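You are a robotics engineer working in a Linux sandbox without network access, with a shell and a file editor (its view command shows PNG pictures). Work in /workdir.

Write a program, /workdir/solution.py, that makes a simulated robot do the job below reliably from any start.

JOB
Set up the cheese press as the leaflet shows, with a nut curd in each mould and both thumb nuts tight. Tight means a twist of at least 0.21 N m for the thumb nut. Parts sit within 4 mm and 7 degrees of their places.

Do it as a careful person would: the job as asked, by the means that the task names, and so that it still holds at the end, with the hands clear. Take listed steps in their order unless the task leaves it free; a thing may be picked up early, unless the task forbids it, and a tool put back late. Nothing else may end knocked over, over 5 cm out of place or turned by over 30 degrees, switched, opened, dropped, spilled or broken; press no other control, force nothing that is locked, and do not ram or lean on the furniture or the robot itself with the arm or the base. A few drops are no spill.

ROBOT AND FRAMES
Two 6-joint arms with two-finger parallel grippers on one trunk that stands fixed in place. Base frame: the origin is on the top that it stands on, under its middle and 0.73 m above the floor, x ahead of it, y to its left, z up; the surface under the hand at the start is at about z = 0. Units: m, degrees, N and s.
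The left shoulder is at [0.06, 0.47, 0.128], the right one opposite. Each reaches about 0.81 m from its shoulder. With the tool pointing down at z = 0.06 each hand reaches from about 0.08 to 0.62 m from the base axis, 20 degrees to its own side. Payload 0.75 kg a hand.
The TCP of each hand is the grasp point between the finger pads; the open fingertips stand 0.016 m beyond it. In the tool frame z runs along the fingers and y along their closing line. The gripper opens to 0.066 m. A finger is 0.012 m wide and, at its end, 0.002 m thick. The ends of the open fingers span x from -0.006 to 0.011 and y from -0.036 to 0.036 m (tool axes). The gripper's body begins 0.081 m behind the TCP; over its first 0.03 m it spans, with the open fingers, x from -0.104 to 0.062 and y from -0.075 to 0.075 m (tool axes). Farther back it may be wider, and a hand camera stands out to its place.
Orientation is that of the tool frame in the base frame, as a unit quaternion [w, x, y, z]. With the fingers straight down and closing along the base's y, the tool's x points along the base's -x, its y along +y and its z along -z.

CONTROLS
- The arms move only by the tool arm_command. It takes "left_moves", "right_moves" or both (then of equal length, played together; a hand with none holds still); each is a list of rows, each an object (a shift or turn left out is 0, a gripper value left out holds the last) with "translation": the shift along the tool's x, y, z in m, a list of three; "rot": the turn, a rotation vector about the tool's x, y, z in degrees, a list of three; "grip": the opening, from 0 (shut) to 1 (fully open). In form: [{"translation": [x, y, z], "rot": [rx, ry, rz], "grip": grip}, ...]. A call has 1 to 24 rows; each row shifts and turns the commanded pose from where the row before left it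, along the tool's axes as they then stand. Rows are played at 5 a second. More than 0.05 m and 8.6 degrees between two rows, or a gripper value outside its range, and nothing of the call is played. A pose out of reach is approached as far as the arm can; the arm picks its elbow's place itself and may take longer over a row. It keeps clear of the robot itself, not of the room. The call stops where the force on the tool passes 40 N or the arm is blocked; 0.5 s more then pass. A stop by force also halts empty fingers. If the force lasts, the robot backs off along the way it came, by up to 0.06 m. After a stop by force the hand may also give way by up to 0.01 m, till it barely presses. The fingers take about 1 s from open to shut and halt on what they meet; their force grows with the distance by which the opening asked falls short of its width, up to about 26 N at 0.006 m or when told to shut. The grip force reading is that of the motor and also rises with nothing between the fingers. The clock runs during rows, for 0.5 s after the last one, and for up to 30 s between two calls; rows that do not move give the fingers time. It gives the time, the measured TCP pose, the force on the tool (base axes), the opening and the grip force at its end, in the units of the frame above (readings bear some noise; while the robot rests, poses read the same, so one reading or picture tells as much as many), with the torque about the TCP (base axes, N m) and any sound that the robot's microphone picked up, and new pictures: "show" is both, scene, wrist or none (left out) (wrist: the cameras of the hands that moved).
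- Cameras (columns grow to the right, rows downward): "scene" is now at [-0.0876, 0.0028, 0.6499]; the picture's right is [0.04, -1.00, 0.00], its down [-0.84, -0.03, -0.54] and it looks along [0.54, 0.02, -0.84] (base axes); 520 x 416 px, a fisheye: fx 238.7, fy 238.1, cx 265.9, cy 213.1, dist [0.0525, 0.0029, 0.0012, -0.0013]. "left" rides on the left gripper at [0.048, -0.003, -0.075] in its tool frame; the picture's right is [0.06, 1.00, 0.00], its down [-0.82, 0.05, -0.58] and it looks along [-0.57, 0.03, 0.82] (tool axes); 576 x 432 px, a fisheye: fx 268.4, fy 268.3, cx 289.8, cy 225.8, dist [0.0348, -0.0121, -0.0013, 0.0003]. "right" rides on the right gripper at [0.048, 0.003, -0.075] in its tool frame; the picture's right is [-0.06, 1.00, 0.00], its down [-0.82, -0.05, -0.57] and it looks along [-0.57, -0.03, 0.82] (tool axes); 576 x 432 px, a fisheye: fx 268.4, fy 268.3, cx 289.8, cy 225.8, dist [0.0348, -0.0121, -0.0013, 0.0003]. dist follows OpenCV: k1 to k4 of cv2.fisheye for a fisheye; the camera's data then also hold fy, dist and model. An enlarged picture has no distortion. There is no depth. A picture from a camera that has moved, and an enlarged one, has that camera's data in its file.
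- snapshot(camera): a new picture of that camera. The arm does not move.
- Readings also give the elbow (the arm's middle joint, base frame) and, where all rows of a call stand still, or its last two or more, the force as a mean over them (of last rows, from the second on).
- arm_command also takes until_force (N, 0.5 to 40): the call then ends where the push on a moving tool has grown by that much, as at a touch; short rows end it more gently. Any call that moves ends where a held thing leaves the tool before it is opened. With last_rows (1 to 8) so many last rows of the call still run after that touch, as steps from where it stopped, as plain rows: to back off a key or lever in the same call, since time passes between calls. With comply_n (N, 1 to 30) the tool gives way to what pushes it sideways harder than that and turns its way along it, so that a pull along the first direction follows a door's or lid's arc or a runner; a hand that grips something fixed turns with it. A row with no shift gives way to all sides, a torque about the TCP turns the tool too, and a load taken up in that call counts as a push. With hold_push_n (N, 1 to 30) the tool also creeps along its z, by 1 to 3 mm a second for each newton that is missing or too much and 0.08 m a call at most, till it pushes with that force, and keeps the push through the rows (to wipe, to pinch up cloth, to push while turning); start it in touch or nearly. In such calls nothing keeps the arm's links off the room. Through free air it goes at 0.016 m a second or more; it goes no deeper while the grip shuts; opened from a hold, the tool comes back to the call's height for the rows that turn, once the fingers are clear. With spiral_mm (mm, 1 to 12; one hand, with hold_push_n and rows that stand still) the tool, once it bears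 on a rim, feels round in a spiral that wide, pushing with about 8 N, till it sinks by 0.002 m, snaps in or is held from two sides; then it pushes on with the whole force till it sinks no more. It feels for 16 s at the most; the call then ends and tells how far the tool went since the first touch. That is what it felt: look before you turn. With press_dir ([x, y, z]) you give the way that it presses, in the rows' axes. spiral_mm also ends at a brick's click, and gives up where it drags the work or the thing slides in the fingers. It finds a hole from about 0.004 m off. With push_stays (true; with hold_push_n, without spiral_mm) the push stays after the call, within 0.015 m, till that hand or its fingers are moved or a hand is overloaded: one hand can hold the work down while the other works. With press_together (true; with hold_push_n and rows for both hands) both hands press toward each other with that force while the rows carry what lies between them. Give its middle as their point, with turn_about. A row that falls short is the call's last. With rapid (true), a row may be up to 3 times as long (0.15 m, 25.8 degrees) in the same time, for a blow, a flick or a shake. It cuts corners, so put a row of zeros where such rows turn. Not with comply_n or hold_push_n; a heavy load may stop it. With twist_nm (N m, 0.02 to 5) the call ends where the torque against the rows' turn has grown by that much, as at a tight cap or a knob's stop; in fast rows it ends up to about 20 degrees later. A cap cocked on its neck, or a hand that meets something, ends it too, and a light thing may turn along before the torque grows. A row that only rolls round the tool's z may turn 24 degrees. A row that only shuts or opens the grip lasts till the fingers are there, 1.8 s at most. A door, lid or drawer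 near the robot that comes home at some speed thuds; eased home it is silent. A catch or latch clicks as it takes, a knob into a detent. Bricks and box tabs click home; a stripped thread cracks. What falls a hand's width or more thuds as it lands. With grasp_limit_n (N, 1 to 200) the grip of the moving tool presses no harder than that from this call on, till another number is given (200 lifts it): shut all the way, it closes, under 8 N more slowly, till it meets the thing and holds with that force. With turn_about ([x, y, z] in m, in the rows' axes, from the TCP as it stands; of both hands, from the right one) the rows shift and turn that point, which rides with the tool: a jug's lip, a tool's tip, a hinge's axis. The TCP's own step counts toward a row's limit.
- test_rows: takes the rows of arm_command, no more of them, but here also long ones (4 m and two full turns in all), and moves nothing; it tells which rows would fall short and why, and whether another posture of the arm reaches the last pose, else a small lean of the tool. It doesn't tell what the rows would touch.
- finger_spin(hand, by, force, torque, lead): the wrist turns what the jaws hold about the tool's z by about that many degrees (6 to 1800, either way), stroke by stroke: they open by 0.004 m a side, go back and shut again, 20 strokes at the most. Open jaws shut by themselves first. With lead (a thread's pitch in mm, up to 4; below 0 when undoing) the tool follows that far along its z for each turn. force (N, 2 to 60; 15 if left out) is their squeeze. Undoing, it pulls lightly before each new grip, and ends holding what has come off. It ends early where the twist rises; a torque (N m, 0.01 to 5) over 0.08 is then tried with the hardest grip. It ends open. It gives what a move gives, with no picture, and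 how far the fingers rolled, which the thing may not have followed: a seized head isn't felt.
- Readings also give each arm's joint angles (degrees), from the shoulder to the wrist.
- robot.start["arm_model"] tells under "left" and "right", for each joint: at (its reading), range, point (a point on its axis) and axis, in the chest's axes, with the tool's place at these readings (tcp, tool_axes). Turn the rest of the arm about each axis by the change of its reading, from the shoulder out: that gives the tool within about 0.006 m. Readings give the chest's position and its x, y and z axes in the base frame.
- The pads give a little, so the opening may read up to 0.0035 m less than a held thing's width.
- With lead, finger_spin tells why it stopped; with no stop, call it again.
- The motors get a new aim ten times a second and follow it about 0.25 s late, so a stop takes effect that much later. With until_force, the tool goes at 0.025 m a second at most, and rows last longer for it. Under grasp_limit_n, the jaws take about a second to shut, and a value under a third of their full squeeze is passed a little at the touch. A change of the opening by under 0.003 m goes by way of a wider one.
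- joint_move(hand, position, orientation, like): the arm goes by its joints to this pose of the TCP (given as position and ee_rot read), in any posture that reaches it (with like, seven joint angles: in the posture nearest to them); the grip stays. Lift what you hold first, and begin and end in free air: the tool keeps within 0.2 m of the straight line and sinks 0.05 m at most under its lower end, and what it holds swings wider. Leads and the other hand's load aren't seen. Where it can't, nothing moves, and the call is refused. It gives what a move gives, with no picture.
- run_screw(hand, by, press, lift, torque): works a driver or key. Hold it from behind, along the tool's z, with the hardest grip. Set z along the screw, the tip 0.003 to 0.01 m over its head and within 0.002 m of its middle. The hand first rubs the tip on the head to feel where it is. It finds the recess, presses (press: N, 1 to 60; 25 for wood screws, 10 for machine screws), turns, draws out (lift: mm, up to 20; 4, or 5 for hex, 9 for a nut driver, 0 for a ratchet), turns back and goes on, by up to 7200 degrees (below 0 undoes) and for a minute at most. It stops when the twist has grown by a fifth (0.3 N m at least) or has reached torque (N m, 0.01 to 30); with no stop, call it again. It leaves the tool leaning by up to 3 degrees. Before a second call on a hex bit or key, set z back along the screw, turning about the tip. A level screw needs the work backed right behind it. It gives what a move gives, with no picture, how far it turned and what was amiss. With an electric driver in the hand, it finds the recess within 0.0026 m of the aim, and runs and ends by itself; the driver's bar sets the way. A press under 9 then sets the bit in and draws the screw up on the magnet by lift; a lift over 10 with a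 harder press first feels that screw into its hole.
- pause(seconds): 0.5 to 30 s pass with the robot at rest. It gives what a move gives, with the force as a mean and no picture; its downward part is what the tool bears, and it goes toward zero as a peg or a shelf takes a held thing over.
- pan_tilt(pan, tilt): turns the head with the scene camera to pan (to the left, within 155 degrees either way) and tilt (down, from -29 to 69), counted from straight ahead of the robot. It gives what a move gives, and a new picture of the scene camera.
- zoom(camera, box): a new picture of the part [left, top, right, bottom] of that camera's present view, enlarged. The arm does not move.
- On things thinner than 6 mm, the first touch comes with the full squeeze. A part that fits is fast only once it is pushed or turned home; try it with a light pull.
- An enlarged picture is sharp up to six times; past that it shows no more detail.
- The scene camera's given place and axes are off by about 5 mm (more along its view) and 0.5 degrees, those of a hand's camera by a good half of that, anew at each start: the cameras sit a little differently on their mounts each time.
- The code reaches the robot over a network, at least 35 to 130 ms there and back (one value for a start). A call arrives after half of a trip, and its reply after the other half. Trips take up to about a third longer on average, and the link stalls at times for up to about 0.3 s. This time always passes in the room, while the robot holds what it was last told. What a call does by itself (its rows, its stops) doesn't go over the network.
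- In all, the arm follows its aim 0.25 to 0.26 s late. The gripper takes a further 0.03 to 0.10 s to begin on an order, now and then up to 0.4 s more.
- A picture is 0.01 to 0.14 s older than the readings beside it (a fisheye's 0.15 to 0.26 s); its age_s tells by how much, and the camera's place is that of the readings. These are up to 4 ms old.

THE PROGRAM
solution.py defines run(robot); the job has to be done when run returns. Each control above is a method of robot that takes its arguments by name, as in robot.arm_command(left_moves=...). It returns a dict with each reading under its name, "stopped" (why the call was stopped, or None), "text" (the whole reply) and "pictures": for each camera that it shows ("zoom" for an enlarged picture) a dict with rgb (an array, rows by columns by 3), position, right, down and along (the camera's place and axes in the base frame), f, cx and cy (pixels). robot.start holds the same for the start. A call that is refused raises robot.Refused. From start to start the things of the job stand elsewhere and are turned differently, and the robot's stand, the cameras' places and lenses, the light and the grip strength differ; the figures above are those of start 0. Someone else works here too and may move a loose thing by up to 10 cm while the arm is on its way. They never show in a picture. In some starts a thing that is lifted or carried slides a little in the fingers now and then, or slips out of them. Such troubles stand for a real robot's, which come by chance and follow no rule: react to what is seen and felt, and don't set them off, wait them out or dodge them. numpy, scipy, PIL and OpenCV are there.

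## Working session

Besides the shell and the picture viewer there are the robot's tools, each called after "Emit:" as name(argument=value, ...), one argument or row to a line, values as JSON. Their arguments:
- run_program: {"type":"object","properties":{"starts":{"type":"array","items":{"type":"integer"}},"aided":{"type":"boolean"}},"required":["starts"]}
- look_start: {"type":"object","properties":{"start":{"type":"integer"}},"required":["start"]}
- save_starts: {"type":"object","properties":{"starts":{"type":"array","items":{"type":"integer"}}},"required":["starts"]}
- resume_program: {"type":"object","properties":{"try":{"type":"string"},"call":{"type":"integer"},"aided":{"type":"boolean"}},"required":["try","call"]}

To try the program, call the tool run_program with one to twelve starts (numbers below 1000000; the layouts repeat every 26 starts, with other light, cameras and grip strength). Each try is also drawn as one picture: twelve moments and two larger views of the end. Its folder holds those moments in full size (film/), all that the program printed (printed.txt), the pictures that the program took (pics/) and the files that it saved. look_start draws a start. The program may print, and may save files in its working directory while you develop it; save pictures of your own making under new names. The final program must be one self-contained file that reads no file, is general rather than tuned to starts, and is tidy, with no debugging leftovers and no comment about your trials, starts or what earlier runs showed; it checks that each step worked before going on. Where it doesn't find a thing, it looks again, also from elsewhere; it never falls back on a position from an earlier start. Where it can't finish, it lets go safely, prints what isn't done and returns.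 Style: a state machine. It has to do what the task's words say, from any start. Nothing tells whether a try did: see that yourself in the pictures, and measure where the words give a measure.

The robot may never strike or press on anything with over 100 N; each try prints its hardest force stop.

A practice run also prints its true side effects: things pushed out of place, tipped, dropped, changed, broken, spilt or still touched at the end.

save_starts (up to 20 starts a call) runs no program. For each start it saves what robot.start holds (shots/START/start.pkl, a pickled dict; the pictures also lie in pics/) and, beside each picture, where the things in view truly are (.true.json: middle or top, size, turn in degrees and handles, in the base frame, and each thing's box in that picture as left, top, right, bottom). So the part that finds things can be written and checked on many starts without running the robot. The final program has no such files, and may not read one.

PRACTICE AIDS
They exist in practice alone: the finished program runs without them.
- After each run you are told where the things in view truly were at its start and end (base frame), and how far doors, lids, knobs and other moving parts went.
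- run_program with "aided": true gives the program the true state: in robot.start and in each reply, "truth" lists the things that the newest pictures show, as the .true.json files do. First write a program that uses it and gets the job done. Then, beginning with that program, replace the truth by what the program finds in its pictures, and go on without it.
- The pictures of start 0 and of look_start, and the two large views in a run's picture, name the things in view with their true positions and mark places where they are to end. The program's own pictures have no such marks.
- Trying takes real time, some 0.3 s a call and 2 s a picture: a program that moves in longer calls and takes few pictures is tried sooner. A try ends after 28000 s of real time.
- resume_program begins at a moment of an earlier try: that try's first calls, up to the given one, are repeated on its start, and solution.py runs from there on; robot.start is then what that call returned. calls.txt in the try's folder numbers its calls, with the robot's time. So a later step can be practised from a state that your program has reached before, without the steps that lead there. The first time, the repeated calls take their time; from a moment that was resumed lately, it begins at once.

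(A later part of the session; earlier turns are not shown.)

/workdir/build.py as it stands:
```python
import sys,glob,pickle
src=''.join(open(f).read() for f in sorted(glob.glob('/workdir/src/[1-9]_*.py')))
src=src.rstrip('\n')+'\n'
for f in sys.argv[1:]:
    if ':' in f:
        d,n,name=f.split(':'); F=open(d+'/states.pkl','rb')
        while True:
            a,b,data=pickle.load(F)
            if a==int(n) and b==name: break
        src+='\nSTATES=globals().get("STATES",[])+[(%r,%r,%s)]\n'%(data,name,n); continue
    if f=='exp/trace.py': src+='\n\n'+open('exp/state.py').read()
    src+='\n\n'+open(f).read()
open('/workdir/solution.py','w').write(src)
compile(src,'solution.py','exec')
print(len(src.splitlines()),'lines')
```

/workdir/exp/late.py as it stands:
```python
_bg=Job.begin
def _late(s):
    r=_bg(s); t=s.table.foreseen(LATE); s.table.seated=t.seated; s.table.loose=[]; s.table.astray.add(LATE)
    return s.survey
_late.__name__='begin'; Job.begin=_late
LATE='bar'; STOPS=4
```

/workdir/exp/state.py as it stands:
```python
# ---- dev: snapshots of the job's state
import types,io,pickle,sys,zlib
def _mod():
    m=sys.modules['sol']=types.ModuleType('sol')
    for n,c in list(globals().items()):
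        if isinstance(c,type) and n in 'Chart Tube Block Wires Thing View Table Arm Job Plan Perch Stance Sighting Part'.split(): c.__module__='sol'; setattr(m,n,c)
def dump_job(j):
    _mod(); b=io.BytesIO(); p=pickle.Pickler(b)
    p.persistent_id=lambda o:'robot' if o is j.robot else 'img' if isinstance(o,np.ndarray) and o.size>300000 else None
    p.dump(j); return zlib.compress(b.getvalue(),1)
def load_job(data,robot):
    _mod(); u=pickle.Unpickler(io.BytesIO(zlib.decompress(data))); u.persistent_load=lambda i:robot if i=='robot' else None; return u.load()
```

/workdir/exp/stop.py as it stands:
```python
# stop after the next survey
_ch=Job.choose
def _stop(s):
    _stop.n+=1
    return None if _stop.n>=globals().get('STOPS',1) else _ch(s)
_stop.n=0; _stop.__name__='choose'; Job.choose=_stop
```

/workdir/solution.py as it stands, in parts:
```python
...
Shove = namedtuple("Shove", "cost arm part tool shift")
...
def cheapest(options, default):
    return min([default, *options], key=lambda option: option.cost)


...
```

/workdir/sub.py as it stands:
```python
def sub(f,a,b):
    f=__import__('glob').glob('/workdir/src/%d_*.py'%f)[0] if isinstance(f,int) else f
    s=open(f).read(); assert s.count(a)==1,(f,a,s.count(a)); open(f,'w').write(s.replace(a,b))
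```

```bash
cd /workdir; grep -v "seat set" runs/055_start26005/log.txt | grep -v "^      \(align\|lower\)" | cut -c1-200
```

```text
[0 542s] begin
   map 5 of 13 [('base', 301, -13, 83, 0), ('bar', 369, -28, 16, 0), ('spring', 255, 361, 12, 0), ('spring', 264, -299, 22, 0), ('nut', 503, 326, 18, 0), ('nut', 486, -52, 18, 0)]
[15 555s] survey
   map 5 of 5 []
[26 579s] shove
!! Setback in shove: Can't pickle <class '<run_path>.Shove'>: import of module '<run_path>' failed | 
!! EXC Traceback (most recent call last):
  File "solution.py", line 1554, in run
    state = state()
  File "solution.py", line 2086, in g
    if before: before(s,*a,**k)
               ~~~~~~^^^^^^^^^^
  File "solution.py", line 2107, in <lambda>
    _wrap(Job,_n,before=lambda s,_n=_n:_enter(s,_n))
                                       ~~~~~~^^^^^^
  File "solution.py", line 2101, in _enter
    FITS.clear(); P('[%d %.0fs] %s'%(Rec.me.n,Rec.me.clock,name)); pickle.dump((Rec.me.n,name,dump_job(j)),_S); _S.flush()
                                                                                              ~~~~~~~~^^^
  File "solution.py", line 2047, in dump_job
    p.dump(j); return zlib.compress(b.getvalue(),1)
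    ~~~~~~^^^
_pickle.PicklingError: Can't pickle <class '<run_path>.Shove'>: import of module '<run_path>' failed

[26 579s] recover
!! Setback in recover: Can't pickle <class '<run_path>.Shove'>: import of module '<run_path>' failed | 
!! EXC Traceback (most recent call last):
  File "solution.py", line 1554, in run
    state = state()
  File "solution.py", line 2086, in g
    if before: before(s,*a,**k)
               ~~~~~~^^^^^^^^^^
  File "solution.py", line 2107, in <lambda>
    _wrap(Job,_n,before=lambda s,_n=_n:_enter(s,_n))
                                       ~~~~~~^^^^^^
  File "solution.py", line 2101, in _enter
    FITS.clear(); P('[%d %.0fs] %s'%(Rec.me.n,Rec.me.clock,name)); pickle.dump((Rec.me.n,name,dump_job(j)),_S); _S.flush()
                                                                                              ~~~~~~~~^^^
  File "solution.py", line 2047, in dump_job
    p.dump(j); return zlib.compress(b.getvalue(),1)
    ~~~~~~^^^
_pickle.PicklingError: Can't pickle <class '<run_path>.Shove'>: import of module '<run_path>' failed

[26 579s] recover
!! Setback in recover: Can't pickle <class '<run_path>.Shove'>: import of module '<run_path>' failed | 
!! EXC Traceback (most recent call last):
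  File "solution.py", line 1554, in run
    state = state()
  File "solution.py", line 2086, in g
    if before: before(s,*a,**k)
               ~~~~~~^^^^^^^^^^
  File "solution.py", line 2107, in <lambda>
    _wrap(Job,_n,before=lambda s,_n=_n:_enter(s,_n))
                                       ~~~~~~^^^^^^
  File "solution.py", line 2101, in _enter
    FITS.clear(); P('[%d %.0fs] %s'%(Rec.me.n,Rec.me.clock,name)); pickle.dump((Rec.me.n,name,dump_job(j)),_S); _S.flush()
                                                                                              ~~~~~~~~^^^
  File "solution.py", line 2047, in dump_job
    p.dump(j); return zlib.compress(b.getvalue(),1)
    ~~~~~~^^^
_pickle.PicklingError: Can't pickle <class '<run_path>.Shove'>: import of module '<run_path>' failed

[26 579s] recover
!! Setback in recover: Can't pickle <class '<run_path>.Shove'>: import of module '<run_path>' failed | 
!! EXC Traceback (most recent call last):
  File "solution.py", line 1554, in run
    state = state()
  File "solution.py", line 2086, in g
    if before: before(s,*a,**k)
               ~~~~~~^^^^^^^^^^
  File "solution.py", line 2107, in <lambda>
    _wrap(Job,_n,before=lambda s,_n=_n:_enter(s,_n))
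                                       ~~~~~~^^^^^^
  File "solution.py", line 2101, in _enter
    FITS.clear(); P('[%d %.0fs] %s'%(Rec.me.n,Rec.me.clock,name)); pickle.dump((Rec.me.n,name,dump_job(j)),_S); _S.flush()
                                                                                              ~~~~~~~~^^^
  File "solution.py", line 2047, in dump_job
    p.dump(j); return zlib.compress(b.getvalue(),1)
    ~~~~~~^^^
_pickle.PicklingError: Can't pickle <class '<run_path>.Shove'>: import of module '<run_path>' failed

[26 579s] recover
!! Setback in recover: Can't pickle <class '<run_path>.Shove'>: import of module '<run_path>' failed | 
!! EXC Traceback (most recent call last):
  File "solution.py", line 1554, in run
    state = state()
  File "solution.py", line 2086, in g
    if before: before(s,*a,**k)
               ~~~~~~^^^^^^^^^^
  File "solution.py", line 2107, in <lambda>
    _wrap(Job,_n,before=lambda s,_n=_n:_enter(s,_n))
                                       ~~~~~~^^^^^^
  File "solution.py", line 2101, in _enter
    FITS.clear(); P('[%d %.0fs] %s'%(Rec.me.n,Rec.me.clock,name)); pickle.dump((Rec.me.n,name,dump_job(j)),_S); _S.flush()
                                                                                              ~~~~~~~~^^^
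  File "solution.py", line 2047, in dump_job
    p.dump(j); return zlib.compress(b.getvalue(),1)
    ~~~~~~^^^
_pickle.PicklingError: Can't pickle <class '<run_path>.Shove'>: import of module '<run_path>' failed

[26 579s] recover
!! Setback in recover: Can't pickle <class '<run_path>.Shove'>: import of module '<run_path>' failed | 
!! EXC Traceback (most recent call last):
  File "solution.py", line 1554, in run
    state = state()
  File "solution.py", line 2086, in g
    if before: before(s,*a,**k)
               ~~~~~~^^^^^^^^^^
  File "solution.py", line 2107, in <lambda>
    _wrap(Job,_n,before=lambda s,_n=_n:_enter(s,_n))
                                       ~~~~~~^^^^^^
  File "solution.py", line 2101, in _enter
    FITS.clear(); P('[%d %.0fs] %s'%(Rec.me.n,Rec.me.clock,name)); pickle.dump((Rec.me.n,name,dump_job(j)),_S); _S.flush()
                                                                                              ~~~~~~~~^^^
  File "solution.py", line 2047, in dump_job
    p.dump(j); return zlib.compress(b.getvalue(),1)
    ~~~~~~^^^
_pickle.PicklingError: Can't pickle <class '<run_path>.Shove'>: import of module '<run_path>' failed

[26 579s] recover
!! Setback in recover: Can't pickle <class '<run_path>.Shove'>: import of module '<run_path>' failed | 
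!! EXC Traceback (most recent call last):
  File "solution.py", line 1554, in run
    state = state()
  File "solution.py", line 2086, in g
    if before: before(s,*a,**k)
               ~~~~~~^^^^^^^^^^
  File "solution.py", line 2107, in <lambda>
    _wrap(Job,_n,before=lambda s,_n=_n:_enter(s,_n))
                                       ~~~~~~^^^^^^
  File "solution.py", line 2101, in _enter
    FITS.clear(); P('[%d %.0fs] %s'%(Rec.me.n,Rec.me.clock,name)); pickle.dump((Rec.me.n,name,dump_job(j)),_S); _S.flush()
                                                                                              ~~~~~~~~^^^
  File "solution.py", line 2047, in dump_job
    p.dump(j); return zlib.compress(b.getvalue(),1)
    ~~~~~~^^^
_pickle.PicklingError: Can't pickle <class '<run_path>.Shove'>: import of module '<run_path>' failed

[26 579s] recover
!! Setback in recover: Can't pickle <class '<run_path>.Shove'>: import of module '<run_path>' failed | 
!! EXC Traceback (most recent call last):
  File "solution.py", line 1554, in run
    state = state()
  File "solution.py", line 2086, in g
    if before: before(s,*a,**k)
               ~~~~~~^^^^^^^^^^
  File "solution.py", line 2107, in <lambda>
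    _wrap(Job,_n,before=lambda s,_n=_n:_enter(s,_n))
                                       ~~~~~~^^^^^^
  File "solution.py", line 2101, in _enter
    FITS.clear(); P('[%d %.0fs] %s'%(Rec.me.n,Rec.me.clock,name)); pickle.dump((Rec.me.n,name,dump_job(j)),_S); _S.flush()
                                                                                              ~~~~~~~~^^^
  File "solution.py", line 2047, in dump_job
    p.dump(j); return zlib.compress(b.getvalue(),1)
    ~~~~~~^^^
_pickle.PicklingError: Can't pickle <class '<run_path>.Shove'>: import of module '<run_path>' failed

[26 579s] finish
!! Setback in finish: Can't pickle <class '<run_path>.Shove'>: import of module '<run_path>' failed | 
!! EXC Traceback (most recent call last):
  File "solution.py", line 1554, in run
    state = state()
  File "solution.py", line 2086, in g
    if before: before(s,*a,**k)
               ~~~~~~^^^^^^^^^^
  File "solution.py", line 2107, in <lambda>
    _wrap(Job,_n,before=lambda s,_n=_n:_enter(s,_n))
                                       ~~~~~~^^^^^^
  File "solution.py", line 2101, in _enter
    FITS.clear(); P('[%d %.0fs] %s'%(Rec.me.n,Rec.me.clock,name)); pickle.dump((Rec.me.n,name,dump_job(j)),_S); _S.flush()
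                                                                                              ~~~~~~~~^^^
  File "solution.py", line 2047, in dump_job
    p.dump(j); return zlib.compress(b.getvalue(),1)
    ~~~~~~^^^
_pickle.PicklingError: Can't pickle <class '<run_path>.Shove'>: import of module '<run_path>' failed
```

```bash
cd /workdir; sed -i 's/Plan Perch Stance/Plan Perch Shove Stance/' exp/state.py; python3 build.py exp/trace.py exp/late.py exp/stop.py
```

```text
2165 lines
```

Emit:
resume_program(
  try="052_start26005",
  call=394,
)

```text
start 26005: the program ran to its end; ended at 813 s after 181 calls; force stops 0; side effects: none; picture: runs/056_start26005/film.png
truly, at the start (base frame, m): press base middle [0.305, -0.01, 0.083], turned -90.0 degrees; drain disc middle [0.192, 0.267, 0.015], turned 69.0 degrees; drain disc middle [0.194, -0.296, 0.015], turned 54.0 degrees; cheese mould middle [0.171, 0.165, 0.031], turned -23.0 degrees; cheese mould middle [0.192, -0.069, 0.035], turned -1.0 degrees; nut curd middle [0.43, 0.163, 0.024], turned -95.0 degrees; nut curd middle [0.435, -0.368, 0.024], turned 165.0 degrees; wooden follower middle [0.352, 0.294, 0.028], turned -120.0 degrees; wooden follower middle [0.281, -0.24, 0.028], turned -75.0 degrees; press spring middle [0.258, 0.363, 0.012], turned 88.0 degrees; press spring middle [0.269, -0.296, 0.022], turned 2.0 degrees; cross bar middle [0.425, -0.01, 0.016], turned -90.0 degrees; thumb nut middle [0.506, 0.329, 0.018], turned 129.0 degrees; thumb nut middle [0.491, -0.049, 0.018], turned 52.0 degrees; green prep board middle [0.35, -0.01, 0.005], turned -90.0 degrees; leaflet middle [0.623, -0.01, 0.133], turned -90.0 degrees
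truly, at the end (base frame, m): press base middle [0.305, -0.01, 0.083], turned -90.0 degrees; cheese mould middle [0.306, 0.032, 0.051], turned 32.0 degrees; cheese mould middle [0.306, -0.05, 0.051], turned -100.0 degrees; wooden follower middle [0.306, 0.032, 0.082], turned -110.0 degrees; wooden follower middle [0.306, -0.049, 0.082], turned -85.0 degrees; press spring middle [0.258, 0.363, 0.012], turned 88.0 degrees; press spring middle [0.305, -0.11, 0.124], turned 1.0 degrees; cross bar middle [0.305, -0.009, 0.106], turned -90.0 degrees; thumb nut middle [0.506, 0.329, 0.018], turned 129.0 degrees; thumb nut middle [0.491, -0.049, 0.018], turned 52.0 degrees; cream cloth middle [0.357, 0.5, 0.009], its own corners [[0.234, 0.405, 0.001], [0.241, 0.556, 0.001], [0.479, 0.601, 0.001], [0.478, 0.44, 0.001]], 43% lying open; red cloth middle [0.34, -0.514, 0.005], its own corners [[0.475, -0.444, 0.001], [0.468, -0.589, 0.001], [0.217, -0.615, 0.001], [0.21, -0.478, 0.001]], 56% lying open; green prep board middle [0.35, -0.01, 0.005], turned -90.0 degrees
Setback in shove: the bar had to be pushed clear before it can be grasped
```

```bash
cd /workdir; grep -v "seat set" runs/056_start26005/log.txt | grep -v "^      \(align\|lower\)" | cut -c1-200 | head -90
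```

```text
[0 542s] begin
   map 5 of 13 [('base', 301, -13, 83, 0), ('bar', 369, -28, 16, 0), ('spring', 255, 361, 12, 0), ('spring', 264, -299, 22, 0), ('nut', 503, 326, 18, 0), ('nut', 486, -52, 18, 0)]
[15 555s] survey
   map 5 of 5 []
[26 578s] shove
   part 31 off [  8.8  -1.3 -49.9] all:0.81/317[-2.7,1.1,-1.2] bar:0.91/141[0.1,-0.,-0.,] bar:0.91/153[0.1,-0.3,0.2] col0.59
   part 33 off [  3.8   0.6 -17.1] all:0.75/226[-0.2,0.1,-0.4] bar:0.85/156[-0.1,-0.3,-0.2] bar:0.90/140[-0.1,-0.5,-0.3] col0.66
   part 35 off [ 0.3  0.8 -3.3] all:0.74/193[-0.2,0.3,0.4] bar:0.77/134[0.,-0.1,-0.,] bar:0.84/134[0.,-0.2,-0.1] col0.67
   part 37 off [-0.6  0.8  0.4] all:0.74/186[-0.4,-0.,,0.3] bar:0.79/131[0.2,-0.,-0.,] bar:0.85/81[-0.3,-0.1,0.7] col0.69
   shove 38 off [ 0.2  3.2 -1.5] F [-6.5, 8.3, 1.6]
   shove 39 off [ 1.1  0.7 -0.5] F [-7.3, 9.1, 1.4]
   shove 40 off [0.2 0.9 0.4] F [-7.1, 9.9, 2.1]
   shove 41 off [0.6 0.9 0.1] F [-7.7, 10.8, 3.0]
   shove 42 off [ 0.8 -0.7 -0.1] F [-7.9, 11.1, 2.0]
   shove 43 off [ 0.3 -0.8 -0. ] F [-8.6, 12.9, 2.2]
   shove 44 off [ 0.7  0.5 -0.1] F [-8.6, 13.2, 2.0]
!! Setback in shove: the bar had to be pushed clear before it can be grasped | 
[45 638s] recover
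[49 644s] survey
   map 5 of 5 [('bar', 361, -109, 16, 0)]
== bar ('bar', 0) right cost 7.7 at [ 361.5 -109.4   10.1] tilt 0 pitch 15 x -44 spot None
[63 654s] reach
   part 68 off [-16.4   0.1 -42. ] all:0.84/283[2.3,-4.6,-0.5] bar:0.92/134[0.2,-0.5,0.1] bar:0.94/134[0.1,-0.6,0.4] col0.86
   part 70 off [ -4.6   0.9 -15.8] all:0.80/267[0.3,0.5,0.3] bar:0.89/150[0.1,0.3,0.,] bar:0.89/146[0.,0.2,0.1] col0.82
   part 72 off [-2.8  0.3 -4.3] all:0.80/253[-0.2,-0.4,0.1] bar:0.90/152[-0.1,-0.2,0.,] bar:0.89/142[-0.1,-0.2,-0.,] col0.76
   part 74 off [-0.2  0.9 -0.7] all:0.80/251[0.2,-0.4,-0.1] bar:0.87/149[0.,-0.2,0.,] bar:0.88/148[-0.,-0.2,0.1] col0.73
[74 700s] grasp
[75 702s] lift
   held 77 w 29.3 [-43.9  -1.1  32.8] [-14.8  -0.1] all:0.77/120[-0.1,0.9,-0.1] bar:0.85/131[-0.1,-0.3,-0.3]
[77 703s] carry
[79 710s] align
   meas 85 rel [ 0.9 -0.9 72.3] tilt [0.2 0. ] yaw 0.19 miss 1.5 held [-44.2  -1.2  33. ] all:0.85/79[0.9,-1.,-0.8] bar:0.84/129[0.1,0.2,-0.1] all:0.76/277[-0.2,-0.6,1.9] press:0.80/955[0.3,0.2,-0.1] 
   meas 95 rel [ 0.4 -0.3 57.6] tilt [ 0.  -0.2] yaw -0.11 miss 0.6 held [-44.4  -1.2  33.1] all:0.86/83[0.2,-0.3,-0.5] bar:0.88/131[0.,,0.3,-0.1] all:0.76/276[-0.4,-0.1,1.1] press:0.80/927[0.4,0.3,-0
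[95 717s] lower
   end 113 rel [ 0.9 -0.9  0.5] tilt [-0.2 -0.3] yaw -0.05 held [-44.1  -1.   33.1] all:0.70/270[-0.8,-0.9,0.1] bar:0.82/115[0.,-0.3,0.,]
[113 738s] release
[114 740s] leave
[115 741s] survey
   seat {('bar', 0)} OK base:0.80/400[-0.4,-0.,-0.,] bar:93/332 c99 follower:70/54 c57 follower:66/39 c63 curd:00/0 c50 curd:00/1 c50 mould:80/193 c99 mould:71/150 c99 disc:00/0 c50 disc:00/0 c50 [('m
   map 4 of 4 []
== spring ('spring', -1) right cost -0.8 at [ 263.6 -298.7   10. ] tilt 0 pitch 0 x 3 spot None
[128 750s] reach
   part 132 off [ -0.8   1.7 -48.1] all:0.73/206[0.5,-1.,,0.,] spring:0.70/49[-0.4,0.4,-0.,] col0.88
   part 134 off [ -1.6   0.4 -21.3] all:0.72/194[-0.2,-0.3,-0.6] spring:0.54/64[-0.2,-0.,-0.,] col0.88
   part 136 off [-0.1  0.6 -5.3] all:0.75/186[0.6,-0.2,-0.1] spring:0.64/64[1.,-0.3,-0.,] col0.85
   part 138 off [-0.4  0.2 -0. ] all:0.77/186[-0.2,0.,,0.,] spring:0.62/74[-0.3,0.,-0.,] col0.81
[138 767s] grasp
[139 769s] lift
   held 141 w 16.5 [ 2.5 -0.2 27.9] [ 0.1 -0.1] all:0.84/105[0.,-0.4,-0.2] spring:0.64/56[0.2,-0.,-0.3]
[141 770s] carry
[143 776s] align
   meas 144 rel [-0.4 -1.1 66.6] tilt [ 1.7 -0.7] miss 1.2 held [ 2.8  0.3 28. ] all:0.83/213[-0.6,-0.4,-0.7] spring:0.66/55[-0.4,0.3,-0.,] press:0.78/185[-0.,-0.,-0.2]
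   meas 151 rel [ 0.4 -0.  44.7] tilt [ 0.5 -0.2] miss 0.4 held [ 2.7  0.2 28.1] all:0.81/215[-0.2,-0.2,-0.3] spring:0.66/55[0.1,0.1,-0.1] press:0.74/191[-0.2,-0.1,0.3]
[151 785s] lower
   end 166 rel [-0.4 -0.7 -0.9] tilt [ 1.  -0.4] held [ 2.5  0.  28. ] all:0.77/202[0.2,-0.1,0.1] spring:0.69/40[0.3,0.2,0.1]
[166 800s] release
[167 802s] leave
[168 804s] survey
   seat {('spring', -1)} OK base:0.79/396[0.,0.,-0.] spring:63/49 c86 bar:93/321 c98 follower:63/42 c62 follower:65/39 c67 curd:00/1 c50 curd:00/0 c50 mould:80/193 c99 mould:73/151 c99 disc:00/0 c50 d
   map 3 of 3 []
```

```bash
cd /workdir; cat > /tmp/e2.py <<'EOF'
from sub import sub
sub(6,'''                best = cheapest([Shove(cost + 20 / gap, arm, part, tool, shift)] if gap else [], best)
''','''                if gap > 1.5:
                    best = cheapest([Shove(cost + 20 / gap, arm, part, tool, shift)], best)
''')
sub(7,'''had to be pushed clear before it can be grasped''','''was hemmed in and has been pushed clear''')
sub(7,'''do not come down round the''','''do not come down at the''')
EOF
PYTHONPATH=. python3 /tmp/e2.py; python3 build.py; python3 -m pyflakes solution.py; awk 'length>122' solution.py | wc -l; diff /tmp/solution_v51.py solution.py; cp solution.py /tmp/solution_v57.py; cp -r src /tmp/src_v57
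```

```text
2036 lines
0
1266a1267
> SHOVE_LENGTH, SHOVE_OPENING = 90 * MM, 4 * MM
1270a1272
> Shove = namedtuple("Shove", "cost arm part tool shift")
1435a1438,1467
> def ways_out(table, part):
>     """Where the fingertips can stand behind a part, and the shifts from there on which it meets nothing."""
>     yaw = heading((part if part.kind == "bar" else table.base).pose[:3, 0])
>     others = [thing for thing in table.things + table.fixtures if thing is not part]
>     for way in ring(4) @ turn(Z * yaw).T:
>         behind = part.middle + way * (((part.skin() - part.middle) @ way).min() - 16 * MM)
>         behind[2] = table.ground(behind) + 5 * MM
>         blocked = any(thing.blocks(part.middle, part.core() + way * SHOVE_LENGTH).any() for thing in others)
>         if behind[2] < part.middle[2] + 2 * MM and not blocked:
>             yield behind, way * SHOVE_LENGTH
> 
> 
> def shoving_plan(table, arms):
>     """A plan to push a part that is too hemmed in to be grasped out into the open."""
>     best, boxes = NO_PLAN, gripper_boxes(SHOVE_OPENING)
>     for part in table.next_up()[1]:
>         obstacles = table.obstacles([part])
>         choices = itertools.product((0, -15, 15, -30, 30), range(0, 360, 15), ways_out(table, part), arms)
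>         for pitch, yaw, (behind, shift), arm in choices:
>             tool = frame(turn(Z * (heading(shift) + yaw)) @ DOWN @ turn(Y * pitch), behind)
>             tool = tool @ frame(place=-TIP_CORNERS.mean(0))
>             way = [shifted(tool, shift * share + Z * rise) for share in np.linspace(0, 1, 7) for rise in (0, HOVER)]
>             cost = abs(pitch) / 8 + arm.unease(tool) - 100 * table.beyond(table.base, part.skin() + shift).mean()
>             if cost < best.cost and all(arm.spare(pose) > 0 for pose in way[:2] + way[-2:]):
>                 gap = min(clearance(pose, boxes, obstacles) for pose in way) / MM
>                 if gap > 1.5:
>                     best = cheapest([Shove(cost + 20 / gap, arm, part, tool, shift)], best)
>     return best
> 
> 
1582c1614
<         for planner in (clearing_plan, fitting_plan):
---
>         for planner, state in ((clearing_plan, self.reach), (fitting_plan, self.reach), (shoving_plan, self.shove)):
1585c1617
<                 return self.reach
---
>                 return state
1595c1627
<         self.come_down_on(part)
---
>         self.come_down_on(part, gape(part.kind))
1699c1731
<         self.come_down_on(nut)
---
>         self.come_down_on(nut, gape("nut"))
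1750a1783,1792
>     def shove(self):
>         """Pushes a part that is hemmed in out into the open."""
>         self.goal = self.plan.tool
>         self.come_down_on(self.plan.part, SHOVE_OPENING)
>         self.table.astray.add(self.kind)
>         for share in np.linspace(0, 1, 8)[1:]:
>             self.arm.creep(shifted(self.goal, share * self.plan.shift))
>         self.withdraw(self.arm)
>         raise Setback(f"the {self.kind} was hemmed in and has been pushed clear")
> 
1813,1814c1855,1856
<     def come_down_on(self, part):
<         """Takes the open fingers to their goal round a part, looking at it before each step down."""
---
>     def come_down_on(self, part, opening):
>         """Takes the fingers to their goal at a part, looking at it before each step down."""
1816c1858
<         arm.grip(gape(part.kind))
---
>         arm.grip(opening)
1837c1879
<         raise Setback(f"the fingers do not come down round the {part.kind}")
---
>         raise Setback(f"the fingers do not come down at the {part.kind}")
python3.13: No module named pyflakes
```

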